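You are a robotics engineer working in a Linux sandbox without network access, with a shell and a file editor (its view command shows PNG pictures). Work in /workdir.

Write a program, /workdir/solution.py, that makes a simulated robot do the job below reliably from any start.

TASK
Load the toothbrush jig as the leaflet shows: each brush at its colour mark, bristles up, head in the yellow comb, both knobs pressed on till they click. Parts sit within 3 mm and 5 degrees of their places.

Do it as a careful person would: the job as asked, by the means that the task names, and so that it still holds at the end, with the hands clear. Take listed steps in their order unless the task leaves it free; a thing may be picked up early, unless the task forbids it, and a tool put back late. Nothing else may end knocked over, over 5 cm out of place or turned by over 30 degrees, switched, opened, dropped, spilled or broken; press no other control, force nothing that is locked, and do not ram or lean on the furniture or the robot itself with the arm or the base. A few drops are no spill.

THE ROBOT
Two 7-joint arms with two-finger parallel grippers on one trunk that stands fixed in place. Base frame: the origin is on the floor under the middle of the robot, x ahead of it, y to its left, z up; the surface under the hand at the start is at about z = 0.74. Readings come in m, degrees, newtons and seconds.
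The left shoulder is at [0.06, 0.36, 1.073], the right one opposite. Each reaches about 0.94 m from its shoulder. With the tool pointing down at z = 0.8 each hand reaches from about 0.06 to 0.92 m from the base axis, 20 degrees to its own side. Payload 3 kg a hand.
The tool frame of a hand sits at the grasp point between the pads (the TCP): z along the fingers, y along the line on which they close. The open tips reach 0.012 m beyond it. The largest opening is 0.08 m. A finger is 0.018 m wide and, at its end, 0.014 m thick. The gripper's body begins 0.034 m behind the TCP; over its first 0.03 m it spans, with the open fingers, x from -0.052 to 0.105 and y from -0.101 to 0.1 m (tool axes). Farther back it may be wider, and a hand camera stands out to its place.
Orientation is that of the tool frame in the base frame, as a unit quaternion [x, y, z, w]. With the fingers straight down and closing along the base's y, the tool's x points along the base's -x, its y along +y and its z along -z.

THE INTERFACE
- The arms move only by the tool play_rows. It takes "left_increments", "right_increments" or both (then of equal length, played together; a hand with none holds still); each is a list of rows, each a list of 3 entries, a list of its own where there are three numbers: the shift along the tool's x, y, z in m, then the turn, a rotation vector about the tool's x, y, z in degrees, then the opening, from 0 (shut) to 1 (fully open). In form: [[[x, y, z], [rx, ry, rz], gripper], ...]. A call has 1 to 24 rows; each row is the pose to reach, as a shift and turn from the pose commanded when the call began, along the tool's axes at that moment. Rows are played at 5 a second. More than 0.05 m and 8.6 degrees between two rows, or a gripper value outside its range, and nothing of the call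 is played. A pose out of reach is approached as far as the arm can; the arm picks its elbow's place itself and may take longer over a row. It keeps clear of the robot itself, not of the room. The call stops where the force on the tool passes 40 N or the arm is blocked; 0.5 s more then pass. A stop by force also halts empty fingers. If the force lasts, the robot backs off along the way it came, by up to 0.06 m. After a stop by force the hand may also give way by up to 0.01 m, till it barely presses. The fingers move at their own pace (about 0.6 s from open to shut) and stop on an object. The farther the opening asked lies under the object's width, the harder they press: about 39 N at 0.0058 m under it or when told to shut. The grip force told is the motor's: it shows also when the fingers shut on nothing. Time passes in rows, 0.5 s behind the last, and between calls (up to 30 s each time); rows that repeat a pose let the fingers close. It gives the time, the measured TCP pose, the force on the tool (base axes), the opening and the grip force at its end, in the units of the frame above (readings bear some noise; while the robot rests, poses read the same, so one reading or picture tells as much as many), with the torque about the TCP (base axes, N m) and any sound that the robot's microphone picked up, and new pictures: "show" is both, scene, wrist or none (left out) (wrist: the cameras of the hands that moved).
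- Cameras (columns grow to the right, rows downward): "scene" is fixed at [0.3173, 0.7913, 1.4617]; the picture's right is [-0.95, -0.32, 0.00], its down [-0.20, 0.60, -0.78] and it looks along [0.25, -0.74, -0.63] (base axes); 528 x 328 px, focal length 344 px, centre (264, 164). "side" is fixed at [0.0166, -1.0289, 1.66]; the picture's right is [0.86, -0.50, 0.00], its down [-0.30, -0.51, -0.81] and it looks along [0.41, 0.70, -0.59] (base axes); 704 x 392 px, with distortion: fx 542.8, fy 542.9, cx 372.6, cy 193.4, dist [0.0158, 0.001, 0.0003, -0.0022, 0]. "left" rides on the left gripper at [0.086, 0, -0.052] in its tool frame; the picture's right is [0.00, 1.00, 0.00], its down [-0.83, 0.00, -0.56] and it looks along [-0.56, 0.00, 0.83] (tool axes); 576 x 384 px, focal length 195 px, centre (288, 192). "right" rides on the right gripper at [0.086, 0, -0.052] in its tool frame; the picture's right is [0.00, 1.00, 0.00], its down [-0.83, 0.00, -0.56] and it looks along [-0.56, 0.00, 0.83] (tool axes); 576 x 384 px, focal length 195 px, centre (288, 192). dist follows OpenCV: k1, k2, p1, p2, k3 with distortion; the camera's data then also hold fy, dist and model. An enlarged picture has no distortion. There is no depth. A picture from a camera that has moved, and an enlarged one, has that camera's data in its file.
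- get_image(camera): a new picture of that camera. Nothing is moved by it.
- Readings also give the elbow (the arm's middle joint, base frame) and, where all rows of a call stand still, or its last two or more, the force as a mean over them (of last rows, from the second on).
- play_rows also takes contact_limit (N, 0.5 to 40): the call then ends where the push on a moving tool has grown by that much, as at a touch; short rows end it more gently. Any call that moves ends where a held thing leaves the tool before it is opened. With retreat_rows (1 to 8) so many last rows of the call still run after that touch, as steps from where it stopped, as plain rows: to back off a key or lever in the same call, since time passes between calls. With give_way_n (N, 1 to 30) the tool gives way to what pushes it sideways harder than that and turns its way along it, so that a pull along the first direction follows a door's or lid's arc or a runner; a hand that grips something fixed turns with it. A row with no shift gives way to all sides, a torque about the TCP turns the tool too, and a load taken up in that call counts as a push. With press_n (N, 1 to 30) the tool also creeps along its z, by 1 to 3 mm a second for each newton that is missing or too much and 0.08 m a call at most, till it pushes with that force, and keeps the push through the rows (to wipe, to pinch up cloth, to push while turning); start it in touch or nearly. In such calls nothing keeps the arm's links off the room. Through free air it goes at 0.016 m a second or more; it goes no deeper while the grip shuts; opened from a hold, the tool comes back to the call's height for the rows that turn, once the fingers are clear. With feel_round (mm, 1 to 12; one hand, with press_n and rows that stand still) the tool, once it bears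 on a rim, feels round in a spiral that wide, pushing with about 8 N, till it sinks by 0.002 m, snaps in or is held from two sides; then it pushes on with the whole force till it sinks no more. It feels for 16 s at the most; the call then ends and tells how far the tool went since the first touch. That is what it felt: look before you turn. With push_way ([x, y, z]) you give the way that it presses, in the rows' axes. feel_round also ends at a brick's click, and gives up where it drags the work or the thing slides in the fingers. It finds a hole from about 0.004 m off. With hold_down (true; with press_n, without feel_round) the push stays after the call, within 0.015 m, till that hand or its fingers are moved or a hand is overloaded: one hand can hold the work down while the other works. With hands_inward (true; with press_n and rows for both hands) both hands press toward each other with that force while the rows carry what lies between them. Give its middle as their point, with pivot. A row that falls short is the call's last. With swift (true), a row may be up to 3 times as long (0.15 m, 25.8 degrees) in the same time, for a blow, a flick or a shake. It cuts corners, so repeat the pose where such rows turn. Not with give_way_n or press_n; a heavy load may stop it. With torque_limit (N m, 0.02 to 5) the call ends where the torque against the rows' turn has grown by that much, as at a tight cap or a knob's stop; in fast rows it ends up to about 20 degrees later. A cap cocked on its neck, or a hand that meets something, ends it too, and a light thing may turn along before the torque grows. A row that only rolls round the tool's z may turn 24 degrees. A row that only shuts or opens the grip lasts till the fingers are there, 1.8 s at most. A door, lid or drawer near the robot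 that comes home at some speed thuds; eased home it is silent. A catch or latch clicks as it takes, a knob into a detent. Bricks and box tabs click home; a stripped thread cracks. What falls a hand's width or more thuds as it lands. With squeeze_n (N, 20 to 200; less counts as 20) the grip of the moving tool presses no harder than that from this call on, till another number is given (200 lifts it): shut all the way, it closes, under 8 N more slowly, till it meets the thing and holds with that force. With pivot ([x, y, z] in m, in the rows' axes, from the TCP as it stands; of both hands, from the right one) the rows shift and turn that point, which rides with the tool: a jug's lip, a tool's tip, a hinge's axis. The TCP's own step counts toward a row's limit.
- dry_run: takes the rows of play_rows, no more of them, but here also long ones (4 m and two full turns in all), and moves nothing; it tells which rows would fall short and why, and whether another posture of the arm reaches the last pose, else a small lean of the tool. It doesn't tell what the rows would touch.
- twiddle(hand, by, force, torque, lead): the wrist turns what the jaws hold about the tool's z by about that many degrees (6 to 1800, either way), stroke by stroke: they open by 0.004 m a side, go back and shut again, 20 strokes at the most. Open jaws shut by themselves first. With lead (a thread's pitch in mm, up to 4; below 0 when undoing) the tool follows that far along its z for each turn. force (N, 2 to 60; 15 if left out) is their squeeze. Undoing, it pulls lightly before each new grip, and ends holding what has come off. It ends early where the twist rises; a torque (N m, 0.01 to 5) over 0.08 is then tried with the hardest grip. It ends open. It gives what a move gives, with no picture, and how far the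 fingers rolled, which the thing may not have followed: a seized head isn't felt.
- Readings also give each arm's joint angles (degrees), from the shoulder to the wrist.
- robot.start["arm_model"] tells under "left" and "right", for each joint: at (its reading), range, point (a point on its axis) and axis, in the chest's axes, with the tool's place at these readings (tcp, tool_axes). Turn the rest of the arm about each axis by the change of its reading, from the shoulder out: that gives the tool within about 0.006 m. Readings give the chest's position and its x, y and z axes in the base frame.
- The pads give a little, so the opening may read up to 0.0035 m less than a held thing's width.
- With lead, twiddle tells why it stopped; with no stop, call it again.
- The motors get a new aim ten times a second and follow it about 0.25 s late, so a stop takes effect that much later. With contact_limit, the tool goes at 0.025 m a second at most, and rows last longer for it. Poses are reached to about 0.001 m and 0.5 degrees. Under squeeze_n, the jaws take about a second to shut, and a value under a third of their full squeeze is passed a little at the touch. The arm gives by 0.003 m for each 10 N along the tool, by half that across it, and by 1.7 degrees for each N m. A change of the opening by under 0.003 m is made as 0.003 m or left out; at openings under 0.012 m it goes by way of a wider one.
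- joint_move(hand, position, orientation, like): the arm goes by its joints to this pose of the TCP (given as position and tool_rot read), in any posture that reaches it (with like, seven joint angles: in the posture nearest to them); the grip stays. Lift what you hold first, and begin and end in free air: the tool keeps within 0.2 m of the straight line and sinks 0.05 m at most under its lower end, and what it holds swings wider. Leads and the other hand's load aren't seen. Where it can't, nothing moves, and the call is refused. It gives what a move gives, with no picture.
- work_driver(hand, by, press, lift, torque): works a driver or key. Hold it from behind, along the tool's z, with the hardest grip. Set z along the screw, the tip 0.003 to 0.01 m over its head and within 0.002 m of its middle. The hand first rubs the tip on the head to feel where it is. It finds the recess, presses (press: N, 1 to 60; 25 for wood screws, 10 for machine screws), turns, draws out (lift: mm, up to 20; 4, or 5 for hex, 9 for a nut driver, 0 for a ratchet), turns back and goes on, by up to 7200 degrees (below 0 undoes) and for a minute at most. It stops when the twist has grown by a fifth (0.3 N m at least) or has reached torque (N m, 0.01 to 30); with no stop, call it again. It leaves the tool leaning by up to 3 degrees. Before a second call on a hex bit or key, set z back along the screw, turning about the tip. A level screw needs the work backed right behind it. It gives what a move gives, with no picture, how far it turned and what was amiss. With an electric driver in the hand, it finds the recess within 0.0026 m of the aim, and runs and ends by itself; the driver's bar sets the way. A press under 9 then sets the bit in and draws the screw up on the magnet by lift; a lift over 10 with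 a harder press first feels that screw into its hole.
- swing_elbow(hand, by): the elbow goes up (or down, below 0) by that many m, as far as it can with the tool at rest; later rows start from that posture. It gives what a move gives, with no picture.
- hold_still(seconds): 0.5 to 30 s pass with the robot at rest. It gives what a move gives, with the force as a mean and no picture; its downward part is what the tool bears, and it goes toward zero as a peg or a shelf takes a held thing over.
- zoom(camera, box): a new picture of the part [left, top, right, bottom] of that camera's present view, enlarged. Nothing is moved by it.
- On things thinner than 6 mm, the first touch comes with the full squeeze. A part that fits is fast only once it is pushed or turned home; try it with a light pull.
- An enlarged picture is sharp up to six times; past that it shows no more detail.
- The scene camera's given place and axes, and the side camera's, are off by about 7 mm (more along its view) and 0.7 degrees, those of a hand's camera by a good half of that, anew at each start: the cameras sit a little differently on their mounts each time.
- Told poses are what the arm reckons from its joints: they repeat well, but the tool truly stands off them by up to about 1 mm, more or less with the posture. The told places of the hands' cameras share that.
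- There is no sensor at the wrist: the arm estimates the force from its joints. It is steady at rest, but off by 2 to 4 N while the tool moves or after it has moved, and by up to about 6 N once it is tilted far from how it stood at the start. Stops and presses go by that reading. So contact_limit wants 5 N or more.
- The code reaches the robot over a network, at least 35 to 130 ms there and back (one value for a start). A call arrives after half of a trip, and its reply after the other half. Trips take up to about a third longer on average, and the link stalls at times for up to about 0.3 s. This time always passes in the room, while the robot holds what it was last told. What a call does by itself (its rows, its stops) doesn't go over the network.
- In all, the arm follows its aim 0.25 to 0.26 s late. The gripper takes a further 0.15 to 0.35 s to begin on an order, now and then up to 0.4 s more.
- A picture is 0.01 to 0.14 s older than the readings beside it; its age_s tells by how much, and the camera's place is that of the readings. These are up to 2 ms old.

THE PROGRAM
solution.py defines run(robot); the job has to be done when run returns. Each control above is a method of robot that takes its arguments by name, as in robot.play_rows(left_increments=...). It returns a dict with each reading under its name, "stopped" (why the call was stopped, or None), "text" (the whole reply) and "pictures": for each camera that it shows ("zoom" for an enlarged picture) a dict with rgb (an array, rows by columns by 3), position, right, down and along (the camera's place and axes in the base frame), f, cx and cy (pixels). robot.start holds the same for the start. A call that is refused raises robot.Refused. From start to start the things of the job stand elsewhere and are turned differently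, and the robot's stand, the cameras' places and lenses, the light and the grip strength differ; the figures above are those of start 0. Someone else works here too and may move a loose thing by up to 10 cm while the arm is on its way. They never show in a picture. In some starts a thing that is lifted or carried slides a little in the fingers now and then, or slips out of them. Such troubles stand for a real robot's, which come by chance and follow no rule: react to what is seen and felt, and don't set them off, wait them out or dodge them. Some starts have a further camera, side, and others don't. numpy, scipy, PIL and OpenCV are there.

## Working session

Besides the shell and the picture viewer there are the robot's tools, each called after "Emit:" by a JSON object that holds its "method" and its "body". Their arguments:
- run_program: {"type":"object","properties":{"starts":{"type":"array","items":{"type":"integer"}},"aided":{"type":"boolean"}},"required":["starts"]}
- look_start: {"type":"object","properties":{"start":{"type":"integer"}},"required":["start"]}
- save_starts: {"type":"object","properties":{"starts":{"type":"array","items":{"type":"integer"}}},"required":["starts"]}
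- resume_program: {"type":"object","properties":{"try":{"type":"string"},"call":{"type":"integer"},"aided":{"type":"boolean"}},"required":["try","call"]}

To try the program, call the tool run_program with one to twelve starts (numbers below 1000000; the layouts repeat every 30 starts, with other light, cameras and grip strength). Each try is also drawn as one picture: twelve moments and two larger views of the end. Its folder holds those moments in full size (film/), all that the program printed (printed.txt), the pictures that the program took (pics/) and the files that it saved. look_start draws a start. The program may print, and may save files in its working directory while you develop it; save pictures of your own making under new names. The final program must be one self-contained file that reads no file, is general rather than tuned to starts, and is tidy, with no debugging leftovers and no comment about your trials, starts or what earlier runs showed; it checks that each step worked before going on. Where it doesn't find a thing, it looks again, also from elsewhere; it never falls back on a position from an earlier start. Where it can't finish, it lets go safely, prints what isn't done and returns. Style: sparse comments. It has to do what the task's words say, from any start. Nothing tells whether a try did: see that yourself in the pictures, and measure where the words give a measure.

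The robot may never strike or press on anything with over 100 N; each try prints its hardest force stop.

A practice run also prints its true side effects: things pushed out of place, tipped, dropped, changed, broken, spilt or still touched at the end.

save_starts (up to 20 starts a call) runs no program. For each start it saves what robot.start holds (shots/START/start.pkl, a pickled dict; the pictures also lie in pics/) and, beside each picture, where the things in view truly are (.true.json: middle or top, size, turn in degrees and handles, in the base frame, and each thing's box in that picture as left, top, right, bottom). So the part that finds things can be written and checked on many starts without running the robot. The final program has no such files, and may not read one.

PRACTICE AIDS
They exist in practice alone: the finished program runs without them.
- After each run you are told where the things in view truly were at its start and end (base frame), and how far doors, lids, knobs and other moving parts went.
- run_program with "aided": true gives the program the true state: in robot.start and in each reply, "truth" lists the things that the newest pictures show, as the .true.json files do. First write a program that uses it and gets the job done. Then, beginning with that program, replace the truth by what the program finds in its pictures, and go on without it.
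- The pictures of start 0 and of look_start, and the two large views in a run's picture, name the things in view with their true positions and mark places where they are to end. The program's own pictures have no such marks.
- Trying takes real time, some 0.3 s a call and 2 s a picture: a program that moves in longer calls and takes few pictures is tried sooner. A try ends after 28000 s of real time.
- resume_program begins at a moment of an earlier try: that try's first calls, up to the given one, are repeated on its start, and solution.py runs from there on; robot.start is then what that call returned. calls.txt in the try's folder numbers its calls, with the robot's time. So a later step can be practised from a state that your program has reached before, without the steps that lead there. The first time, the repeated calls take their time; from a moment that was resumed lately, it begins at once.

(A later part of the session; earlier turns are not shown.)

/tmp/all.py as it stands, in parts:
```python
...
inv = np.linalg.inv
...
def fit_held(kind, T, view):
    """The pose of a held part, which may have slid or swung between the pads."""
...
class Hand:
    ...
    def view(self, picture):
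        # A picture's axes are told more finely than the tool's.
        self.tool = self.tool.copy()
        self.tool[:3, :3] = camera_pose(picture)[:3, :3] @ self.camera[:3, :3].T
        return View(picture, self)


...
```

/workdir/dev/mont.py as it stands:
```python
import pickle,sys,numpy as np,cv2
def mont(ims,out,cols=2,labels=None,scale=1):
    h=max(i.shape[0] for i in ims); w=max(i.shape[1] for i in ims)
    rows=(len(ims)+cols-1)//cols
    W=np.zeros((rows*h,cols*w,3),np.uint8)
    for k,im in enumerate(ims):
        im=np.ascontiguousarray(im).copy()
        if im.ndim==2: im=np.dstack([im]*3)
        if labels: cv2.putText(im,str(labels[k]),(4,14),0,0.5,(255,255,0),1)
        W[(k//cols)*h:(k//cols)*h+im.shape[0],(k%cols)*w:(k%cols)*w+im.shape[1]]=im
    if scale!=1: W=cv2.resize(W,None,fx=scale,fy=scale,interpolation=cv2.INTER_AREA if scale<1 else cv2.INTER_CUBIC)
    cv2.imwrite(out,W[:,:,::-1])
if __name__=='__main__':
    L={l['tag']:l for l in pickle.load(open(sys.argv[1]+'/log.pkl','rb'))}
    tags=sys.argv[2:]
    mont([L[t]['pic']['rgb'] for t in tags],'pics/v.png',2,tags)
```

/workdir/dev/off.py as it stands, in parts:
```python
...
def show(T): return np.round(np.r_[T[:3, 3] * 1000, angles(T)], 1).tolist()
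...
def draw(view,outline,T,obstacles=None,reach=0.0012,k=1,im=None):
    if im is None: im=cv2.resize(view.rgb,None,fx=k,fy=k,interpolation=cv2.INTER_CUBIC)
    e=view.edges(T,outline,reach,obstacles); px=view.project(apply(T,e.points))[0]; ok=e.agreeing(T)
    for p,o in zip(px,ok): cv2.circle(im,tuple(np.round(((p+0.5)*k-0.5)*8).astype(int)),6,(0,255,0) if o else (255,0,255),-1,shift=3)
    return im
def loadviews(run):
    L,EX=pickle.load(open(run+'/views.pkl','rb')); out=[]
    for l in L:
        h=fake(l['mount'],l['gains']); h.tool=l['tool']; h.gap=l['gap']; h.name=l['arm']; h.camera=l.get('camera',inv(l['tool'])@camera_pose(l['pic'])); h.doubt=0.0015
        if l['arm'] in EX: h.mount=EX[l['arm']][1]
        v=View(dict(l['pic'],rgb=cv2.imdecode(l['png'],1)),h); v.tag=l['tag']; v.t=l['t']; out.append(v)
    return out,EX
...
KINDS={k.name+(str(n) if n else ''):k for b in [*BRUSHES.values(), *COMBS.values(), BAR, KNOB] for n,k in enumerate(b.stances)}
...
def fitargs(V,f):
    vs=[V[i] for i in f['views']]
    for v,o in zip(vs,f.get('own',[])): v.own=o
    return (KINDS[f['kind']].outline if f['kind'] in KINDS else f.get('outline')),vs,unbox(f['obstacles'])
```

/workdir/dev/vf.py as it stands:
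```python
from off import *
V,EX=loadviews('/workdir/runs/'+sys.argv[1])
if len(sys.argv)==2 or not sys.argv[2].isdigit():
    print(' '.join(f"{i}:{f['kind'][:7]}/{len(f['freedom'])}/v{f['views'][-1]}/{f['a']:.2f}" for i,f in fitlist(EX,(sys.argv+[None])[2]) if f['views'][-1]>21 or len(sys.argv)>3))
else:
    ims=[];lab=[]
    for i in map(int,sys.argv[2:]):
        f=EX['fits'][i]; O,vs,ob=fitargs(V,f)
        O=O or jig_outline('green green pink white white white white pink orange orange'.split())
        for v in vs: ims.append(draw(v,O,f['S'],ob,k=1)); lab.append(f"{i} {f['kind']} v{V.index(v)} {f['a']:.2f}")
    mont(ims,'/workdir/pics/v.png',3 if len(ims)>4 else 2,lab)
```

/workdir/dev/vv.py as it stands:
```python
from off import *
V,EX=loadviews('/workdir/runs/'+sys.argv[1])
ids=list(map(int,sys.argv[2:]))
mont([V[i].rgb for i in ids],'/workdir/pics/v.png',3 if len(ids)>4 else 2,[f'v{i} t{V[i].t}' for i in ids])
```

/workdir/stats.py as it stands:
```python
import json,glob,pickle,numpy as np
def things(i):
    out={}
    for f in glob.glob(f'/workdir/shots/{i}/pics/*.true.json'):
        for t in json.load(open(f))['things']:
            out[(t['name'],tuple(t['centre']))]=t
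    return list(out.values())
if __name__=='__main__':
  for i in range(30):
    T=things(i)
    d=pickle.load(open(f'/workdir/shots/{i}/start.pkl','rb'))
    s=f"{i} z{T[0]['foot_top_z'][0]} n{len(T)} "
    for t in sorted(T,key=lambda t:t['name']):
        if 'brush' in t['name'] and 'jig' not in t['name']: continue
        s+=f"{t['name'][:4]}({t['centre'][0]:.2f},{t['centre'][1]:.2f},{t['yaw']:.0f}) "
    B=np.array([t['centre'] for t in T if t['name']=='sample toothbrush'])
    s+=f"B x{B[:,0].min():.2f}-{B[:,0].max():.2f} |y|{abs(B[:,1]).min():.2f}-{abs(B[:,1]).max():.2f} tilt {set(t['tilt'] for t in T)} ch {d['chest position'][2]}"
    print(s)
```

Emit:
{"method": "run_program", "body": {"starts": [62,64,66,67,68,69,70,71]}}

```text
start 62: the program ran to its end; ended at 1708 s after 890 calls; force stops 0; side effects: none; picture: runs/036_start62/film.png
truly, at the start (base frame, m): handle comb middle [0.439, -0.021, 0.753], turned 76.0 degrees; neck comb middle [0.817, -0.002, 0.753], turned 96.0 degrees; sample toothbrush middle [0.43, 0.319, 0.749], turned -65.0 degrees; sample toothbrush middle [0.47, -0.335, 0.749], turned 85.0 degrees; sample toothbrush middle [0.659, 0.384, 0.749], turned 94.0 degrees; sample toothbrush middle [0.579, -0.235, 0.749], turned 83.0 degrees; sample toothbrush middle [0.825, 0.377, 0.749], turned 78.0 degrees; sample toothbrush middle [0.769, -0.29, 0.749], turned -116.0 degrees; sample toothbrush middle [0.557, 0.419, 0.749], turned 65.0 degrees; sample toothbrush middle [0.915, -0.27, 0.749], turned -114.0 degrees; sample toothbrush middle [0.674, -0.253, 0.749], turned -77.0 degrees; sample toothbrush middle [0.749, 0.42, 0.749], turned -103.0 degrees; keeper bar middle [0.869, 0.025, 0.745], turned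 -90.0 degrees; push knob middle [0.49, 0.165, 0.749], turned -42.0 degrees; push knob middle [0.532, -0.154, 0.749], turned 138.0 degrees
truly, at the end (base frame, m): handle comb middle [0.635, 0.051, 0.763], turned 90.0 degrees; neck comb middle [0.732, 0.051, 0.763], turned 90.0 degrees; sample toothbrush middle [0.687, 0.181, 0.775], turned 0.0 degrees; sample toothbrush middle [0.687, 0.152, 0.775], turned 0.0 degrees; sample toothbrush middle [0.687, 0.123, 0.775], turned 0.0 degrees; sample toothbrush middle [0.684, 0.036, 0.775], turned 0.0 degrees; sample toothbrush middle [0.687, 0.065, 0.775], turned 0.0 degrees; sample toothbrush middle [0.684, 0.007, 0.775], turned 0.0 degrees; sample toothbrush middle [0.686, 0.094, 0.775], turned 0.0 degrees; sample toothbrush middle [0.684, -0.022, 0.775], turned 0.0 degrees; sample toothbrush middle [0.684, -0.08, 0.775], turned 0.0 degrees; sample toothbrush middle [0.684, -0.047, 0.774], turned -1.0 degrees; keeper bar middle [0.689, 0.05, 0.784], turned 90.0 degrees; push knob middle [0.689, 0.216, 0.799], turned -43.0 degrees; push knob middle [0.689, -0.116, 0.799], turned 138.0 degrees
faults {8, 3, 14, 6} {3, 4, 14}
Looking again: the yellow comb slipped out of the fingers.
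Looking again: the white brush slipped out of the fingers.
Looking again: the right hand did not get the white brush.
Looking again: something lies under the white brush.
Looking again: the pink brush slipped out of the fingers.
Looking again: the red bar slipped out of the fingers.
The jig is loaded.
real 1716 cpu 307

start 64: the program ran to its end; ended at 1532 s after 837 calls; force stops 0; side effects: none; picture: runs/036_start64/film.png
truly, at the start (base frame, m): handle comb middle [0.447, 0.136, 0.753], turned -48.0 degrees; neck comb middle [0.836, 0.13, 0.753], turned -89.0 degrees; sample toothbrush middle [0.549, 0.368, 0.749], turned 81.0 degrees; sample toothbrush middle [0.338, -0.142, 0.749], turned 16.0 degrees; sample toothbrush middle [0.693, 0.517, 0.749], turned 88.0 degrees; sample toothbrush middle [0.517, -0.18, 0.749], turned 96.0 degrees; sample toothbrush middle [0.822, 0.446, 0.749], turned -82.0 degrees; sample toothbrush middle [0.743, -0.169, 0.749], turned 90.0 degrees; sample toothbrush middle [0.618, 0.446, 0.749], turned 97.0 degrees; sample toothbrush middle [0.842, -0.172, 0.749], turned -84.0 degrees; sample toothbrush middle [0.597, -0.183, 0.749], turned -71.0 degrees; sample toothbrush middle [0.752, 0.512, 0.749], turned -87.0 degrees; keeper bar middle [0.885, 0.148, 0.745], turned -86.0 degrees; push knob middle [0.494, 0.335, 0.749], turned 47.0 degrees; push knob middle [0.413, -0.079, 0.749], turned 117.0 degrees
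truly, at the end (base frame, m): handle comb middle [0.635, 0.151, 0.763], turned -90.0 degrees; neck comb middle [0.732, 0.151, 0.763], turned -90.0 degrees; sample toothbrush middle [0.683, 0.282, 0.775], turned 0.0 degrees; sample toothbrush middle [0.684, 0.252, 0.775], turned 0.0 degrees; sample toothbrush middle [0.685, 0.223, 0.775], turned 0.0 degrees; sample toothbrush middle [0.684, 0.107, 0.775], turned -1.0 degrees; sample toothbrush middle [0.684, 0.165, 0.775], turned 0.0 degrees; sample toothbrush middle [0.683, 0.137, 0.775], turned 0.0 degrees; sample toothbrush middle [0.684, 0.194, 0.775], turned 0.0 degrees; sample toothbrush middle [0.684, 0.078, 0.775], turned 0.0 degrees; sample toothbrush middle [0.685, 0.02, 0.775], turned 0.0 degrees; sample toothbrush middle [0.683, 0.049, 0.775], turned 0.0 degrees; keeper bar middle [0.689, 0.151, 0.784], turned -90.0 degrees; push knob middle [0.689, 0.316, 0.799], turned -6.0 degrees; push knob middle [0.689, -0.016, 0.799], turned 118.0 degrees
faults {9, 2, 5, 14} {3, 7, 15}
Looking again: the yellow comb slipped out of the fingers.
Looking again: the yellow comb is not where it was.
Looking again: the white brush slipped out of the fingers.
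Looking again: the orange brush slipped out of the fingers.
Looking again: the brass knob slipped out of the fingers.
The jig is loaded.
real 1344 cpu 206

start 66: the program ran to its end; ended at 2069 s after 1040 calls; force stops 0; side effects: none; picture: runs/036_start66/film.png
truly, at the start (base frame, m): handle comb middle [0.507, 0.013, 0.753], turned 87.0 degrees; neck comb middle [0.818, 0.027, 0.753], turned -93.0 degrees; sample toothbrush middle [0.323, 0.335, 0.749], turned -76.0 degrees; sample toothbrush middle [0.422, -0.31, 0.749], turned -127.0 degrees; sample toothbrush middle [0.622, 0.431, 0.749], turned 98.0 degrees; sample toothbrush middle [0.569, -0.256, 0.749], turned -123.0 degrees; sample toothbrush middle [0.812, 0.305, 0.749], turned -100.0 degrees; sample toothbrush middle [0.75, -0.231, 0.749], turned 77.0 degrees; sample toothbrush middle [0.532, 0.356, 0.749], turned -73.0 degrees; sample toothbrush middle [0.869, -0.273, 0.749], turned -107.0 degrees; sample toothbrush middle [0.684, -0.28, 0.749], turned -81.0 degrees; sample toothbrush middle [0.705, 0.465, 0.749], turned 102.0 degrees; keeper bar middle [0.873, 0.055, 0.745], turned -93.0 degrees; push knob middle [0.468, 0.302, 0.749], turned 119.0 degrees; push knob middle [0.397, -0.146, 0.749], turned -69.0 degrees
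truly, at the end (base frame, m): handle comb middle [0.635, 0.051, 0.763], turned 90.0 degrees; neck comb middle [0.732, 0.051, 0.763], turned -90.0 degrees; sample toothbrush middle [0.687, 0.181, 0.775], turned 0.0 degrees; sample toothbrush middle [0.683, 0.152, 0.775], turned 0.0 degrees; sample toothbrush middle [0.685, 0.123, 0.775], turned 0.0 degrees; sample toothbrush middle [0.683, 0.008, 0.775], turned 0.0 degrees; sample toothbrush middle [0.683, 0.065, 0.775], turned 0.0 degrees; sample toothbrush middle [0.683, 0.037, 0.775], turned 0.0 degrees; sample toothbrush middle [0.687, 0.1, 0.773], turned -1.0 degrees; sample toothbrush middle [0.684, -0.021, 0.775], turned 0.0 degrees; sample toothbrush middle [0.684, -0.08, 0.775], turned 0.0 degrees; sample toothbrush middle [0.683, -0.05, 0.775], turned 0.0 degrees; keeper bar middle [0.689, 0.05, 0.784], turned 90.0 degrees; push knob middle [0.689, 0.216, 0.799], turned 119.0 degrees; push knob middle [0.689, -0.116, 0.799], turned -69.0 degrees
faults {3, 12, 5, 15} {3, 7, 15}
Looking again: the blue comb slipped out of the fingers.
Looking again: the blue comb slipped out of the fingers.
Looking again: the yellow comb slipped out of the fingers.
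Looking again: the yellow comb slipped out of the fingers.
Looking again: the yellow comb is not where it was.
Looking again: the green brush slipped out of the fingers.
Looking again: the orange brush slipped out of the fingers.
Looking again: the red bar slipped out of the fingers.
The jig is loaded.
real 1931 cpu 359

start 67: the program ran to its end; ended at 2356 s after 1059 calls; force stops 0; side effects: none; picture: runs/036_start67/film.png
truly, at the start (base frame, m): handle comb middle [0.447, 0.056, 0.753], turned 97.0 degrees; neck comb middle [0.805, -0.053, 0.753], turned -92.0 degrees; sample toothbrush middle [0.527, 0.211, 0.749], turned -96.0 degrees; sample toothbrush middle [0.503, -0.251, 0.749], turned -10.0 degrees; sample toothbrush middle [0.693, 0.391, 0.749], turned 89.0 degrees; sample toothbrush middle [0.537, -0.412, 0.749], turned 83.0 degrees; sample toothbrush middle [0.857, 0.255, 0.749], turned -54.0 degrees; sample toothbrush middle [0.765, -0.333, 0.749], turned -77.0 degrees; sample toothbrush middle [0.65, 0.34, 0.749], turned 85.0 degrees; sample toothbrush middle [0.835, -0.345, 0.749], turned 86.0 degrees; sample toothbrush middle [0.643, -0.331, 0.749], turned -80.0 degrees; sample toothbrush middle [0.739, 0.261, 0.749], turned -96.0 degrees; keeper bar middle [0.877, -0.05, 0.745], turned -90.0 degrees; push knob middle [0.394, 0.15, 0.749], turned -79.0 degrees; push knob middle [0.413, -0.146, 0.749], turned 89.0 degrees
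truly, at the end (base frame, m): handle comb middle [0.635, -0.049, 0.763], turned 90.0 degrees; neck comb middle [0.732, -0.049, 0.763], turned -90.0 degrees; sample toothbrush middle [0.683, 0.081, 0.775], turned 0.0 degrees; sample toothbrush middle [0.683, 0.052, 0.775], turned 0.0 degrees; sample toothbrush middle [0.685, 0.023, 0.775], turned 0.0 degrees; sample toothbrush middle [0.537, -0.412, 0.749], turned 83.0 degrees; sample toothbrush middle [0.683, -0.006, 0.775], turned 0.0 degrees; sample toothbrush middle [0.765, -0.333, 0.749], turned -77.0 degrees; sample toothbrush middle [0.464, -0.029, 0.746], turned 123.0 degrees; sample toothbrush middle [0.835, -0.345, 0.749], turned 86.0 degrees; sample toothbrush middle [0.643, -0.331, 0.749], turned -80.0 degrees; sample toothbrush middle [0.739, 0.262, 0.749], turned -97.0 degrees; keeper bar middle [0.877, -0.05, 0.745], turned -90.0 degrees; push knob middle [0.394, 0.15, 0.749], turned -79.0 degrees; push knob middle [0.413, -0.146, 0.749], turned 89.0 degrees
faults {10, 2, 14, 6} {10, 3, 14}
Looking again: the blue comb did not go in.
Looking again: the yellow comb slipped out of the fingers.
Looking again: the white brush slipped out of the fingers.
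Looking again: the white brush slipped out of the fingers.
Looking again: the white brush slipped out of the fingers.
Looking again: the right hand did not get the white brush.
Looking again: the white brush slipped out of the fingers.
Looking again: the white brush slipped out of the fingers.
Looking again: the left hand did not get the white brush.
Looking again: the left hand did not get the white brush.
Looking again: the left hand did not get the white brush.
Looking again: something lies under the white brush.
Looking again: the right hand did not get the white brush.
Looking again: the left hand did not get the white brush.
Looking again: the left hand did not get the white brush.
Giving up: the white brush could not be seated. Not loaded: white brush, white brush, white brush, pink brush, orange brush, orange brush, red bar, brass knob, brass knob.
real 2423 cpu 592

start 68: the program ran to its end; ended at 2640 s after 1327 calls; force stops 0; side effects: none; picture: runs/036_start68/film.png
truly, at the start (base frame, m): handle comb middle [0.428, 0.045, 0.753], turned 121.0 degrees; neck comb middle [0.815, 0.032, 0.753], turned 85.0 degrees; sample toothbrush middle [0.489, 0.376, 0.749], turned 64.0 degrees; sample toothbrush middle [0.6, -0.218, 0.749], turned 2.0 degrees; sample toothbrush middle [0.66, 0.407, 0.749], turned 97.0 degrees; sample toothbrush middle [0.483, -0.359, 0.749], turned 120.0 degrees; sample toothbrush middle [0.833, 0.37, 0.749], turned -86.0 degrees; sample toothbrush middle [0.736, -0.36, 0.749], turned 107.0 degrees; sample toothbrush middle [0.598, 0.369, 0.749], turned 98.0 degrees; sample toothbrush middle [0.937, -0.302, 0.749], turned -17.0 degrees; sample toothbrush middle [0.612, -0.377, 0.749], turned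 121.0 degrees; sample toothbrush middle [0.747, 0.331, 0.749], turned -92.0 degrees; keeper bar middle [0.876, 0.076, 0.745], turned -89.0 degrees; push knob middle [0.552, 0.146, 0.749], turned -61.0 degrees; push knob middle [0.548, -0.069, 0.749], turned 83.0 degrees
truly, at the end (base frame, m): handle comb middle [0.635, 0.051, 0.763], turned 90.0 degrees; neck comb middle [0.732, 0.051, 0.763], turned 90.0 degrees; sample toothbrush middle [0.683, 0.181, 0.775], turned 0.0 degrees; sample toothbrush middle [0.683, 0.152, 0.775], turned 0.0 degrees; sample toothbrush middle [0.684, 0.123, 0.775], turned 0.0 degrees; sample toothbrush middle [0.684, 0.007, 0.775], turned 0.0 degrees; sample toothbrush middle [0.683, 0.094, 0.775], turned 0.0 degrees; sample toothbrush middle [0.684, 0.036, 0.775], turned 0.0 degrees; sample toothbrush middle [0.684, 0.065, 0.775], turned 0.0 degrees; sample toothbrush middle [0.684, -0.022, 0.775], turned 0.0 degrees; sample toothbrush middle [0.683, -0.08, 0.775], turned 0.0 degrees; sample toothbrush middle [0.683, -0.051, 0.775], turned 0.0 degrees; keeper bar middle [0.689, 0.049, 0.784], turned -90.0 degrees; push knob middle [0.689, 0.216, 0.799], turned -62.0 degrees; push knob middle [0.671, -0.096, 0.759], turned 88.0 degrees
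faults {1, 12, 14, 6} {3, 5, 14}
Looking again: the yellow comb slipped out of the fingers.
Looking again: the green brush slipped out of the fingers.
Looking again: the pink brush slipped out of the fingers.
Looking again: the brass knob slipped out of the fingers.
Looking again: no brass knob is in sight.
Looking again: no brass knob is in sight.
Looking again: no brass knob is in sight.
Looking again: no brass knob is in sight.
Looking again: no brass knob is in sight.
Looking again: no brass knob is in sight.
Looking again: no brass knob is in sight.
Looking again: no brass knob is within reach.
Giving up: the brass knob could not be seated. Not loaded: brass knob.
real 2288 cpu 389

start 69: the program ran to its end; ended at 1543 s after 824 calls; force stops 0; side effects: none; picture: runs/036_start69/film.png
truly, at the start (base frame, m): handle comb middle [0.436, 0.019, 0.753], turned 47.0 degrees; neck comb middle [0.811, 0.017, 0.753], turned -91.0 degrees; sample toothbrush middle [0.402, 0.358, 0.749], turned 145.0 degrees; sample toothbrush middle [0.355, -0.272, 0.749], turned -119.0 degrees; sample toothbrush middle [0.659, 0.461, 0.749], turned -82.0 degrees; sample toothbrush middle [0.553, -0.315, 0.749], turned 84.0 degrees; sample toothbrush middle [0.941, 0.334, 0.749], turned 151.0 degrees; sample toothbrush middle [0.732, -0.307, 0.749], turned 85.0 degrees; sample toothbrush middle [0.582, 0.36, 0.749], turned 92.0 degrees; sample toothbrush middle [0.84, -0.311, 0.749], turned -79.0 degrees; sample toothbrush middle [0.688, -0.301, 0.749], turned 87.0 degrees; sample toothbrush middle [0.803, 0.303, 0.749], turned -89.0 degrees; keeper bar middle [0.879, 0.084, 0.745], turned -92.0 degrees; push knob middle [0.513, 0.257, 0.749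], turned -173.0 degrees; push knob middle [0.546, -0.149, 0.749], turned -142.0 degrees
truly, at the end (base frame, m): handle comb middle [0.635, 0.051, 0.763], turned 90.0 degrees; neck comb middle [0.731, 0.051, 0.763], turned -90.0 degrees; sample toothbrush middle [0.687, 0.181, 0.775], turned 0.0 degrees; sample toothbrush middle [0.687, 0.152, 0.775], turned 0.0 degrees; sample toothbrush middle [0.683, 0.123, 0.775], turned 0.0 degrees; sample toothbrush middle [0.678, 0.035, 0.778], turned 1.0 degrees; sample toothbrush middle [0.678, 0.008, 0.778], turned -1.0 degrees; sample toothbrush middle [0.678, 0.065, 0.778], turned 0.0 degrees; sample toothbrush middle [0.683, 0.094, 0.775], turned 0.0 degrees; sample toothbrush middle [0.683, -0.022, 0.775], turned 0.0 degrees; sample toothbrush middle [0.683, -0.08, 0.775], turned 0.0 degrees; sample toothbrush middle [0.683, -0.05, 0.775], turned -1.0 degrees; keeper bar middle [0.689, 0.05, 0.785], turned 90.0 degrees; push knob middle [0.689, 0.216, 0.799], turned -172.0 degrees; push knob middle [0.689, -0.116, 0.799], turned -142.0 degrees
faults {3, 11, 4, 14} {3, 14, 7}
Looking again: the yellow comb slipped out of the fingers.
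Looking again: the green brush slipped out of the fingers.
Looking again: the pink brush slipped out of the fingers.
Looking again: the orange brush slipped out of the fingers.
Looking again: the orange brush slipped out of the fingers.
Looking again: the red bar slipped out of the fingers.
The jig is loaded.
real 1412 cpu 224

start 70: the program ran to its end; ended at 2992 s after 1376 calls; force stops 0; side effects: none; picture: runs/036_start70/film.png
truly, at the start (base frame, m): handle comb middle [0.539, -0.007, 0.753], turned -84.0 degrees; neck comb middle [0.814, -0.086, 0.753], turned -97.0 degrees; sample toothbrush middle [0.502, 0.304, 0.749], turned -88.0 degrees; sample toothbrush middle [0.484, -0.272, 0.749], turned 124.0 degrees; sample toothbrush middle [0.651, 0.286, 0.749], turned -92.0 degrees; sample toothbrush middle [0.574, -0.499, 0.749], turned 94.0 degrees; sample toothbrush middle [0.847, 0.275, 0.749], turned 52.0 degrees; sample toothbrush middle [0.734, -0.441, 0.749], turned -101.0 degrees; sample toothbrush middle [0.575, 0.296, 0.749], turned 68.0 degrees; sample toothbrush middle [0.8, -0.359, 0.749], turned -89.0 degrees; sample toothbrush middle [0.644, -0.381, 0.749], turned -91.0 degrees; sample toothbrush middle [0.742, 0.307, 0.749], turned 87.0 degrees; keeper bar middle [0.881, -0.081, 0.745], turned -93.0 degrees; push knob middle [0.451, 0.015, 0.749], turned 96.0 degrees; push knob middle [0.577, -0.251, 0.749], turned -50.0 degrees
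truly, at the end (base frame, m): handle comb middle [0.635, -0.049, 0.763], turned -90.0 degrees; neck comb middle [0.732, -0.049, 0.763], turned -90.0 degrees; sample toothbrush middle [0.683, 0.082, 0.775], turned 0.0 degrees; sample toothbrush middle [0.684, 0.052, 0.775], turned 0.0 degrees; sample toothbrush middle [0.683, 0.023, 0.775], turned 0.0 degrees; sample toothbrush middle [0.693, -0.098, 0.8], turned 6.0 degrees; sample toothbrush middle [0.688, -0.036, 0.79], turned 1.0 degrees; sample toothbrush middle [0.678, -0.064, 0.778], turned 0.0 degrees; sample toothbrush middle [0.683, -0.006, 0.776], turned 0.0 degrees; sample toothbrush middle [0.693, -0.127, 0.81], turned 5.0 degrees; sample toothbrush middle [0.74, -0.247, 0.756], turned 81.0 degrees; sample toothbrush middle [0.7, -0.159, 0.822], turned 10.0 degrees; keeper bar middle [0.775, -0.114, 0.774], turned -94.0 degrees; push knob middle [0.451, 0.015, 0.749], turned 96.0 degrees; push knob middle [0.577, -0.251, 0.749], turned -50.0 degrees
faults {9, 3, 7, 15} {8, 3, 15}
Looking again: the blue comb slipped out of the fingers.
Looking again: the blue comb slipped out of the fingers.
Looking again: the pink brush is not where it was.
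Looking again: the pink brush slipped out of the fingers.
Looking again: the white brush slipped out of the fingers.
Looking again: the white brush slipped out of the fingers.
Looking again: the red bar slipped out of the fingers.
Looking again: no red bar is in sight.
Looking again: no red bar is in sight.
Looking again: no red bar is in sight.
Looking again: no red bar is in sight.
Looking again: no red bar is in sight.
Looking again: no red bar is in sight.
Looking again: no red bar is in sight.
Looking again: no red bar is in sight.
Giving up: the red bar could not be seated. Not loaded: red bar, brass knob, brass knob.
real 2674 cpu 629

start 71: the program ran to its end; ended at 2055 s after 1025 calls; force stops 0; side effects: none; picture: runs/036_start71/film.png
truly, at the start (base frame, m): handle comb middle [0.527, -0.006, 0.753], turned -94.0 degrees; neck comb middle [0.814, -0.004, 0.753], turned -90.0 degrees; sample toothbrush middle [0.311, 0.261, 0.749], turned -87.0 degrees; sample toothbrush middle [0.442, -0.216, 0.749], turned 172.0 degrees; sample toothbrush middle [0.669, 0.369, 0.749], turned 101.0 degrees; sample toothbrush middle [0.578, -0.355, 0.749], turned 109.0 degrees; sample toothbrush middle [0.813, 0.293, 0.749], turned -92.0 degrees; sample toothbrush middle [0.751, -0.311, 0.749], turned 78.0 degrees; sample toothbrush middle [0.412, 0.225, 0.749], turned 110.0 degrees; sample toothbrush middle [0.837, -0.32, 0.749], turned -68.0 degrees; sample toothbrush middle [0.663, -0.295, 0.749], turned -83.0 degrees; sample toothbrush middle [0.735, 0.306, 0.749], turned -79.0 degrees; keeper bar middle [0.88, 0.145, 0.745], turned 94.0 degrees; push knob middle [0.36, 0.082, 0.749], turned 129.0 degrees; push knob middle [0.432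, -0.146, 0.749], turned -174.0 degrees
truly, at the end (base frame, m): handle comb middle [0.635, 0.001, 0.763], turned -90.0 degrees; neck comb middle [0.732, 0.001, 0.763], turned -90.0 degrees; sample toothbrush middle [0.683, 0.131, 0.775], turned 0.0 degrees; sample toothbrush middle [0.685, 0.102, 0.775], turned 0.0 degrees; sample toothbrush middle [0.684, 0.073, 0.775], turned 0.0 degrees; sample toothbrush middle [0.683, -0.043, 0.775], turned 0.0 degrees; sample toothbrush middle [0.683, 0.044, 0.775], turned 0.0 degrees; sample toothbrush middle [0.683, -0.014, 0.775], turned 0.0 degrees; sample toothbrush middle [0.683, 0.015, 0.775], turned 0.0 degrees; sample toothbrush middle [0.683, -0.072, 0.775], turned 0.0 degrees; sample toothbrush middle [0.683, -0.13, 0.775], turned 0.0 degrees; sample toothbrush middle [0.683, -0.101, 0.775], turned 0.0 degrees; keeper bar middle [0.689, -0.001, 0.784], turned 90.0 degrees; push knob middle [0.689, 0.166, 0.799], turned 130.0 degrees; push knob middle [0.689, -0.166, 0.799], turned 22.0 degrees
faults {1, 10, 14, 7} {8, 3, 14}
Looking again: the yellow comb slipped out of the fingers.
Looking again: the yellow comb slipped out of the fingers.
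Looking again: the yellow comb slipped out of the fingers.
Looking again: the yellow comb slipped out of the fingers.
Looking again: the green brush is not where it was.
Looking again: the white brush slipped out of the fingers.
Looking again: the white brush slipped out of the fingers.
Looking again: the right hand did not get the white brush.
Looking again: the brass knob slipped out of the fingers.
The jig is loaded.
real 1978 cpu 379
```

```bash
cd /workdir/dev; grep '^#' ../runs/036_start67/trace.txt | sed -n '/DROP white/,$p' | grep -E 'examine|handover|sight|gauge|##|relay|drag' | sed 's/, /,/g; s/white brush//; s/-0\.0\b/0/g' | cut -c4-120 | head -48; python3 vf.py 036_start67 'white brush1' | tr ' ' '\n' | grep '/5/' | tr '\n' ' ' | cut -c1-600
```

```text
Looking again: the  slipped out of the fingers.
examine  [0.0,0,-90.0] 0.7947 [673.06,153.42,752.79,29.69,-2.42,0]
relay  left 26 8 0 0 0.023 [580.0,193.26,739.89,30.0,0,0.0]
sight  0.76 [673.29,154.41,752.82,29.27,-2.42,0.02] [0.69,0.76,0.0,-0.42,0,0]
gauge  0.67 [-8.52,-2.26,9.78,4.82,15.35,1.22]
gauge  0.74 [0.13,-0.46,4.01,0.47,2.94,0.02]
examine  [0.0,0,-90.0] 0.9511 [584.68,199.41,740.36,26.31,0,0.0]
handover 
sight  0.8 [584.43,199.89,739.41,26.09,0,0.0] [-0.01,0.55,0.0,-0.22,0,0.0]
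Looking again: the  slipped out of the fingers.
examine  [0.0,0,-90.0] 0.9246 [588.9,199.83,740.36,25.45,0,0.0]
handover 
sight  0.75 [588.02,199.68,739.41,25.67,0,0.0] [-0.86,0.24,0.0,0.23,0,0.0]
gauge  0.71 [0.0,-0.11,0,0.94,0,0]
Looking again: the  slipped out of the fingers.
examine  [0.0,0,-90.0] 0.9681 [561.46,234.93,740.36,41.47,0,0.0]
handover 
sight  0.79 [561.31,235.19,740.36,41.19,0,0.0] [0.06,0.29,0.0,-0.27,0,0.0]
gauge  0.78 [-3.11,-0.77,2.67,2.61,10.7,0.34]
gauge  0.72 [1.63,0.48,0.0,-0.04,0.0,0.0]
Looking again: the right hand did not get the .
gauge  0.68 [-1.29,1.12,0.0,0.34,0,0]
gauge  0.71 [0.1,-1.85,0,1.05,0,0]
examine  [0.0,0,-90.0] 0.9435 [498.11,-4.67,740.36,85.7,0,0.0]
handover 
sight  0.79 [497.79,-4.42,740.36,85.64,0,0.0] [0.22,0.33,0.0,-0.05,0,0.0]
gauge  0.73 [-2.66,0.71,-4.74,0.54,3.01,0.01]
gauge  0.76 [-1.89,-0.52,4.46,1.55,7.07,0.24]
gauge  0.87 [3.08,-2.32,0.0,-1.91,0,0.0]
gauge  0.93 [-0.14,0.17,0.0,0.05,0.0,0]
examine  [0.0,0,0.0] 0.9428 [499.55,-6.71,740.36,-90.18,0.0,0.0]
sight  0.96 [857.49,253.9,740.36,-54.33,0,0.0] [0.45,-1.45,0.0,0.06,0,0.0]
gauge  0.82 [0.19,-0.22,0.0,-0.05,0,0]
gauge  0.82 [0.33,-0.1,0.0,-0.37,0.0,0.0]
sight  0.91 [499.74,-5.95,739.41,-90.1,0,0.0] [-0.76,0.18,0.0,0.08,0,0.0]
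Looking again: the  slipped out of the fingers.
examine  [0.0,0,0.0] 0.9532 [495.65,1.47,740.36,-89.3,0.0,0.0]
sight  0.97 [495.61,0.99,740.36,-89.39,0,0.0] [0.48,-0.05,0.0,-0.09,0,0.0]
Looking again: the  slipped out of the fingers.
examine  [0,-2.5,180.0] 0.7114 [512.28,1.07,740.36,-86.4,0.0,0.0]
handover 
sight  0.68 [512.33,0.13,739.41,-86.29,0,0.0] [0.94,-0.01,0.0,0.11,0,0.0]
gauge  0.52 [-1.13,-0.02,0.0,0.15,0.0,0.0]
gauge  0.53 [-1.48,-0.29,-0.84,0.34,-1.97,-0.01]
gauge  0.83 [7.42,-0.41,-1.89,0.3,-3.04,-0.03]
gauge  0.9 [-0.24,-0.41,0.0,-0.12,0.0,0.0]
examine  [0.0,0,90.0] 0.9332 [499.74,-27.61,739.41,-90.29,0.0,0.0]
handover 
b/5/v199/0.75 b/5/v199/0.75 b/5/v199/0.75 b/5/v199/0.73 b/5/v199/0.56 b/5/v199/0.57 b/5/v199/0.61 b/5/v199/0.70 b/5/v199/0.83 b/5/v200/0.90 b/5/v206/0.67 b/5/v206/0.67 b/5/v206/0.71 b/5/v206/0.68 b/5/v206/0.65 b/5/v206/0.61 b/5/v206/0.65 b/5/v206/0.71 b/5/v206/0.67 b/5/v206/0.66 b/5/v206/0.60 b/5/v206/0.59 b/5/v206/0.44 b/5/v206/0.73 b/5/v206/0.75 b/5/v206/0.73 b/5/v207/0.69 b/5/v207/0.69 b/5/v207/0.72 b/5/v207/0.70 b/5/v207/0.69 b/5/v207/0.69 b/5/v207/0.66 b/5/v207/0.69 b/5/v207/0.66 b/5/v207/0.71 b/5/v207/0.65 b/5/v207/0.60 b/5/v207/0.60 b/5/v207/0.70 b/5/v207/0.80 b/5/v208/0.68 b/5/v208/0.6
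```

```bash
cd /workdir/dev; n=$(grep -n 'did not get' ../runs/036_start67/trace.txt | head -1 | cut -d: -f1); sed -n "$((n-21)),$((n+1))p" ../runs/036_start67/trace.txt |  sed -E 's/ q \[[^]]*\]//; s/, /,/g; s/ M \[[^]]*\]//' | cut -c1-130; cat > gv.py <<'E'
from off import *
# gv.py RUN view... : the in-hand fit that the present code makes for these views
V,EX=loadviews('/workdir/runs/'+sys.argv[1]); ims=[];lab=[]
for i in map(int,sys.argv[2:]):
    f=[f for f in EX['fits'] if f['views']==[i] and tuple(f['reaches'])==(7,3,1.5,1)][0]
    O,vs,ob=fitargs(V,f); k=KINDS[f['kind']]; S,a=fit_held(k,f['T'],vs[0])
    ims.append(draw(vs[0],O,S,k=2)[:,326:826].copy()); lab.append(f"v{i} {a:.2f} {np.round(show(inv(f['T'])@S)).astype(int).tolist()}")
mont(ims,'/workdir/pics/v.png',4,lab)
E
```

```text
#  examine white brush [0.0,-0.0,-90.0] 0.9681 [561.46,234.93,740.36,41.47,-0.0,0.0]
#  handover white brush
1021.1 l [567.1,241.2,841.8] [-52.2,0.2,-0.2] gap 42.9 grip 0.1 F [0.7,-1.9,1.4] v142 
1024.5 l [573.2,244.7,809.1] [-138.1,0.0,0.0] gap 42.9 grip 0.1 F [0.8,-1.8,-0.3] v142 
#  sight white brush 0.79 [561.31,235.19,740.36,41.19,-0.0,0.0] [0.06,0.29,0.0,-0.27,-0.0,0.0]
1026.2 l [573.2,246.5,771.9] [-139.0,0.2,0.3] gap 22.9 grip 0.1 F [1.2,-0.3,0.9] v143 
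1027.7 l [573.4,245.4,754.5] [-139.0,-0.1,-0.1] gap 22.9 grip 0.1 F [0.4,-1.0,1.6] v143 
1028.9 l [573.4,245.4,754.5] [-139.0,-0.1,-0.1] gap 10.1 grip 23.6 F [0.4,-1.1,1.7] v143 
1030.2 l [573.4,245.8,794.0] [-138.9,-0.1,-0.1] gap 10.1 grip 23.8 F [0.2,-1.6,-0.4] v143 
#  gauge white brush 0.78 [-3.11,-0.77,2.67,2.61,10.7,0.34]
1034.6 l [578.6,132.1,910.2] [-72.0,-21.7,-0.4] gap 10.1 grip 23.6 F [1.5,-0.9,1.4] v144 
1037.9 l [583.7,10.0,908.8] [-0.4,-45.2,0.4] gap 10.1 grip 23.8 F [0.9,0.4,1.8] v144 
#  gauge white brush 0.72 [1.63,0.48,0.0,-0.04,0.0,0.0]
1042.5 r [696.5,-68.6,1006.9] [14.4,42.7,10.9] gap 34.8 grip 0.1 F [1.7,0.3,0.9] v145 
1043.5 r [696.2,-68.8,1004.9] [14.8,42.8,11.6] gap 34.8 grip 0.0 F [1.6,0.1,0.6] v145 
1045.2 r [681.3,-11.8,944.1] [14.5,42.5,11.1] gap 34.8 grip 0.0 F [3.4,0.8,3.0] v145 
1047.4 r [676.0,10.6,920.8] [14.4,42.4,10.8] gap 35.1 grip 0.5 F [3.4,-4.2,4.8] v145 
1048.5 r [677.1,10.7,921.2] [14.6,42.7,11.0] gap 0.0 grip 18.5 F [4.9,-3.7,4.6] v145 
1050.0 r [673.9,12.4,919.8] [14.3,42.5,11.1] gap 39.7 grip 0.1 F [3.5,-3.0,5.3] v145 
1051.4 r [694.9,-67.6,1003.4] [14.6,42.4,11.5] gap 40.0 grip 0.1 F [1.4,0.3,1.6] v145 
1052.4 r [696.6,-68.7,1004.2] [14.9,42.9,11.3] gap 40.0 grip 0.1 F [1.9,0.1,2.1] v145 
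## Looking again: the right hand did not get the white brush.
1053.8 l [583.8,9.6,949.6] [-0.1,-45.2,0.4] gap 9.9 grip 24.4 F [2.4,-1.7,0.6] v145 
```

```bash
cd /workdir/dev; python3 gv.py 036_start67 143 144 145 146
```

```text
(no output)
```

View /workdir/pics/v.png

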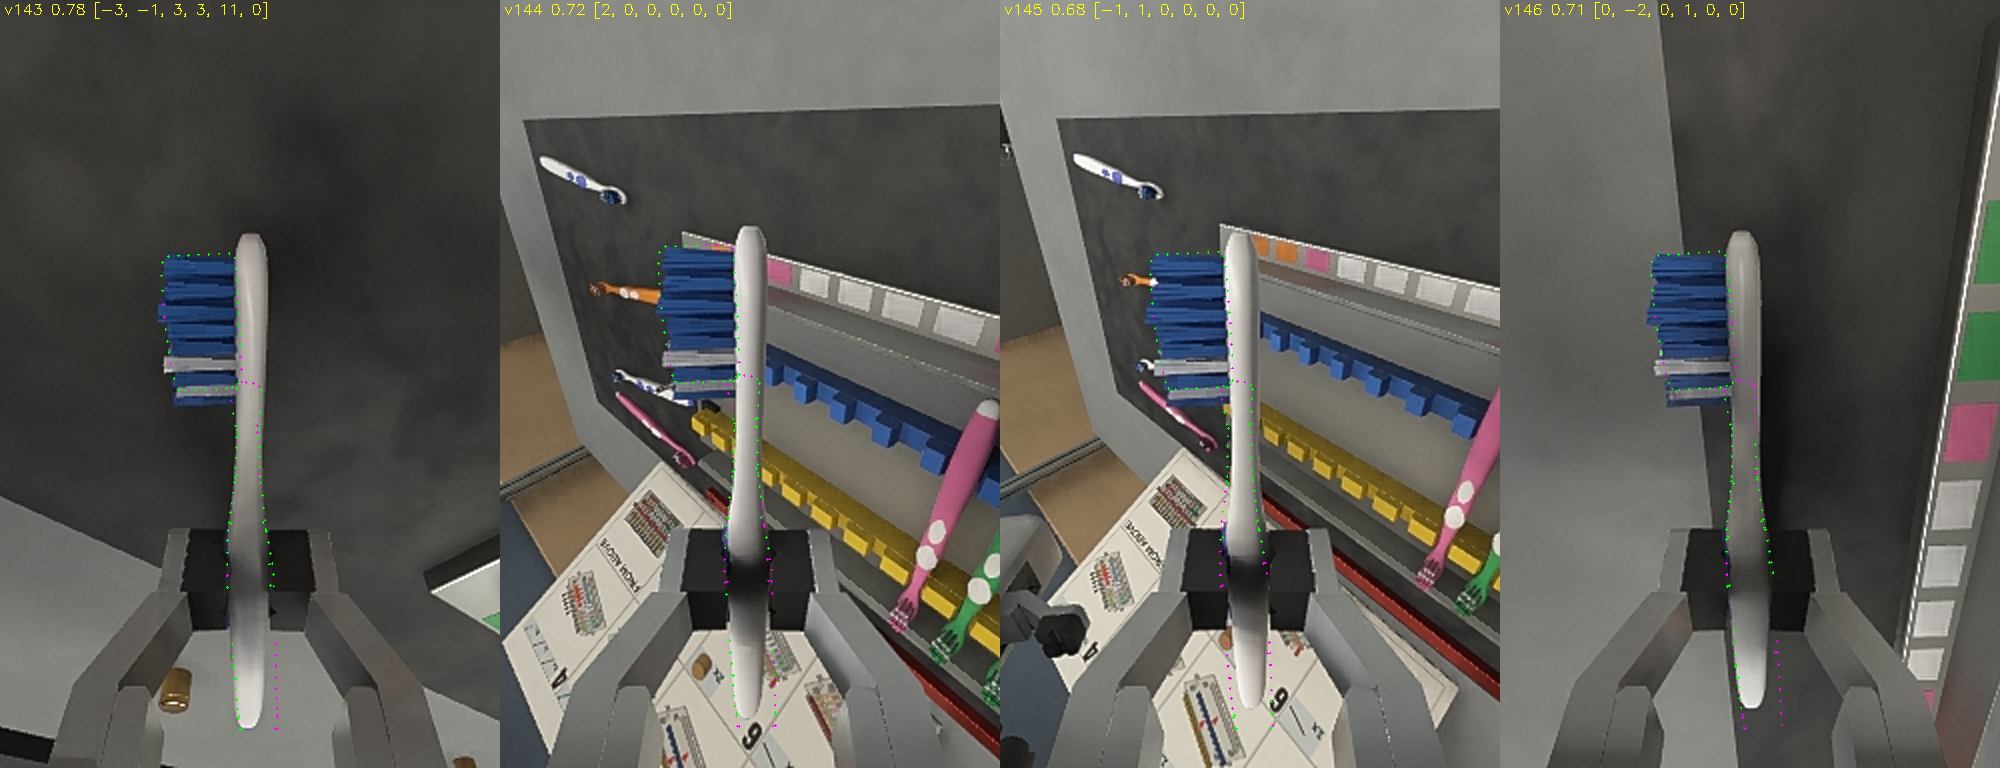

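```bash
cd /workdir/runs; for r in 035* 036*; do awk -v r=${r:4} '/^#  (direct|relay|handover|tilt)/{d=$0; seq=""; sub(/\[.*/,"",d)} /^#  DROP/{drop=1} /^#  examine/{e=$5$6$7" z"$11" p"$13} /^#  gauge/{seq=seq" G"$5} !/^#/{ for(i=1;i<NF;i++) if($i=="gap"&&$(i+3)>5){seq=seq" "$(i+1)}} /slipped/{if(!drop) print r,substr(d,4),"|",e,"|",substr(seq,length(seq)>60?length(seq)-60:1); drop=0}' $r/trace.txt; done | cut -c1-200
```

```text
start61 direct blue comb left 0 0 0 0.026 | [0.0,-0.0,0.0] z740.54, p-0.0, |  G0.86 13.8 G0.86 13.8 13.8 13.8 13.8 13.8 13.8 13.8 G0.8 0.0
start61 direct yellow comb left 0 0 0 0.026 | [0.0,-0.0,0.0] z740.54, p-0.0, |  13.8 0.0
start61 direct green brush left -8 0 0 0.025 | [0.0,-0.0,0.0] z740.54, p-0.0, |  11.2 10.9 0.0
start66 direct blue comb left 0 0 0 0.026 | [0.0,-0.0,0.0] z740.18, p-0.0, |  14.1 14.1 14.1 G0.8 14.1 G0.77 14.1 14.1 14.1 14.1 0.0
start66 relay yellow comb left 145 0 0 0 0.02  | [0.0,-0.0,0.0] z740.18, p-0.0, |  14.1 14.1 G0.84 14.1 0.0
start66 relay yellow comb left 0 0 0 0 0.026  | [0.0,-0.0,180.0] z764.77, p7.06, |  14.1 0.0
start66 direct green brush left -8 0 0 0.025 | [0.0,-0.0,0.0] z739.95, p-0.0, |  11.4 11.0 0.0
start67 handover white brush | [0.0,-0.0,-90.0] z740.36, p-0.0, |  10.1 0.0
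start67 handover white brush | [0.0,-0.0,-90.0] z740.36, p-0.0, |  11.6 11.6 G0.71 0.0
start67 direct white brush right -8 0 0 0.025 | [0.0,-0.0,0.0] z740.36, p0.0, |  11.3 0.0
start67 direct white brush left -8 0 0 0.025 | [0.0,-0.0,0.0] z740.36, p0.0, |  11.3 11.0 0.0
start69 direct green brush left -15 0 0 0.025 | [0.0,-0.0,0.0] z739.89, p-0.0, |  11.6 0.0
start69 handover orange brush | [0.0,-0.0,-90.0] z740.52, p0.0, |  10.2 10.2 G0.82 9.9 9.9 G0.94 11.6 G0.87 0.0
start70 handover blue comb | [0.0,-0.0,90.0] z740.66, p0.0, |  25.7 0.0
start70 direct pink brush left -8 0 0 0.025 | [0.0,-0.0,0.0] z739.76, p0.0, |  11.2 11.2 0.0
start70 direct white brush left -8 0 0 0.025 | [0.0,-0.0,0.0] z739.76, p0.0, |  11.2 11.2 0.0
start71 direct yellow comb left 0 0 0 0.026 | [0.0,-0.0,0.0] z739.95, p-0.0, |  13.9 13.9 0.0
start71 direct yellow comb left 0 0 0 0.026 | [0.0,-0.0,0.0] z739.95, p-0.0, |  13.9 13.9 13.9 G0.82 0.0
start71 relay yellow comb right 0 0 0 0 0.0347  | [0.0,-0.0,-22.0] z749.07, p-0.54, |  13.9 13.9 G0.72 0.0
```

```bash
cd /workdir/dev; n=$(grep -n 'DROP red' ../runs/036_start70/trace.txt | head -1 | cut -d: -f1); sed -n "$((n-12)),$((n+4))p" ../runs/036_start70/trace.txt |  sed -E 's/ q \[[^]]*\]//; s/, /,/g; s/ M \[[^]]*\]//' | cut -c1-130; grep '^#' ../runs/036_start70/trace.txt | sed -n '/DROP red/,$p' | grep -E 'examine|relay|drag|sight|gauge|##|recog|rumm' | sed 's/, /,/g; s/-0\.0\b/0/g' | cut -c4-150 | head -14
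```

```text
#  trace [851.09,-176.92,751.09,86.99,-0.56,-0.0]
#  recognise [(0,0.82,[742.0,87.0,0.0,2.0]),(0,0.82,[742.0,-93.0,-0.0,-2.0]),(0,0.81,[741.0,87.0,-0.0,0.0]),(0,0.81,[741.0,-93.0,-
#  examine red bar [0.0,-0.0,0.0] 0.8168 [850.93,-176.27,740.66,86.57,-0.0,0.0]
#  direct red bar right -25 -16 -5 0.0312
1130.8 r [841.1,-313.2,813.8] [87.0,16.0,-5.6] gap 50.8 grip 0.0 F [0.9,0.8,-0.1] v167 
1132.7 r [849.0,-202.7,813.7] [87.0,15.6,-5.9] gap 50.8 grip 0.2 F [0.7,0.6,2.0] v168 
#  sight red bar 0.95 [850.55,-175.39,740.66,86.63,-0.0,0.0] [0.85,0.44,0.0,0.06,-0.0,0.0]
1134.1 r [848.9,-202.1,772.8] [87.4,15.7,-5.7] gap 30.7 grip 0.0 F [0.7,2.3,1.0] v169 
1135.4 r [848.2,-202.7,759.1] [87.4,15.7,-5.7] gap 30.7 grip 0.1 F [0.6,2.1,2.3] v169 
1136.6 r [848.3,-202.7,759.3] [87.4,15.7,-5.7] gap 17.4 grip 24.7 F [1.2,2.0,2.3] v169 
1137.9 r [847.7,-202.5,798.9] [87.5,15.6,-5.6] gap 17.4 grip 24.5 F [-1.3,0.9,-0.4] v169 
1139.7 r [768.0,-139.6,834.3] [88.7,16.1,-2.9] gap 17.4 grip 25.0 F [0.9,2.6,-0.5] v169 
#  DROP red bar [769.62,-112.2,815.75,88.34,-0.14,-2.55]
1140.9 r [768.1,-139.7,834.4] [88.7,16.1,-2.9] gap 35.7 grip 0.0 F [1.0,2.1,0.8] v169 
1142.0 r [768.1,-139.7,834.3] [88.7,16.1,-2.9] gap 0.0 grip 19.4 F [1.2,2.0,1.0] v169 
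## Looking again: the red bar slipped out of the fingers.
1143.2 r [768.1,-139.7,834.3] [88.7,16.1,-2.9] gap 4.0 grip 0.0 F [1.1,2.2,0.9] v169 
Looking again: the red bar slipped out of the fingers.
rummage [(0.68,[772.0,-145.72,748.21,88.0]),(0.61,[764.0,-235.72,775.21,88.0]),(0.44,[1040.0,-77.72,748.21,176.0]),(0.42,[1040.0,26.28,748.21,2.0])
recognise [(0,0.47,[760.0,86.0,-6.0,-10.0]),(0,0.47,[760.0,-94.0,6.0,10.0]),(0,0.32,[741.0,86.0,0,0.0]),(0,0.32,[741.0,-94.0,0,0.0])]
recognise [(0,0.49,[764.0,86.0,-7.0,-1.0]),(0,0.49,[764.0,-94.0,7.0,1.0]),(0,0.4,[741.0,86.0,0,0.0]),(0,0.4,[741.0,-94.0,0,0.0])]
recognise [(0,0.0,[741.0,-153.0,0,0.0]),(0,0.0,[741.0,27.0,0,0.0])]
rummage [(0.68,[772.0,-145.72,748.21,88.0]),(0.61,[764.0,-235.72,775.21,88.0]),(0.38,[792.0,-31.72,775.21,78.0]),(0.32,[770.0,-345.72,748.21,92.0])
recognise [(0,0.44,[770.0,86.0,-8.0,1.0]),(0,0.44,[770.0,-94.0,8.0,-1.0]),(0,0.25,[741.0,84.0,0,0.0]),(0,0.25,[741.0,-96.0,0,0.0])]
recognise [(0,0.29,[756.0,86.0,-5.0,-1.0]),(0,0.29,[756.0,-94.0,5.0,1.0]),(0,0.25,[741.0,86.0,0,0.0]),(0,0.25,[741.0,-94.0,0,0.0])]
recognise [(0,0.47,[760.0,86.0,-6.0,-10.0]),(0,0.47,[760.0,-94.0,6.0,10.0]),(0,0.3,[741.0,86.0,0,0.0]),(0,0.3,[741.0,-94.0,0,0.0])]
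Looking again: no red bar is in sight.
rummage [(0.68,[772.0,-159.72,748.21,88.0]),(0.62,[760.0,-227.72,775.21,86.0]),(0.47,[1040.0,-77.72,748.21,176.0]),(0.43,[1040.0,24.28,748.21,2.0])
recognise [(0,0.0,[740.0,12.0,0,0.0]),(0,0.0,[740.0,-168.0,0,0.0])]
recognise [(0,0.01,[740.0,0.0,0,0.0]),(0,0.01,[740.0,-180.0,0,0.0])]
recognise [(0,0.41,[762.0,85.0,-5.0,1.0]),(0,0.41,[762.0,-95.0,5.0,-1.0]),(0,0.31,[741.0,85.0,0,0.0]),(0,0.31,[741.0,-95.0,0,0.0])]
```

```bash
cd /workdir/dev; python3 vv.py 036_start70 169 173 177 178 179 180
```

```text
(no output)
```

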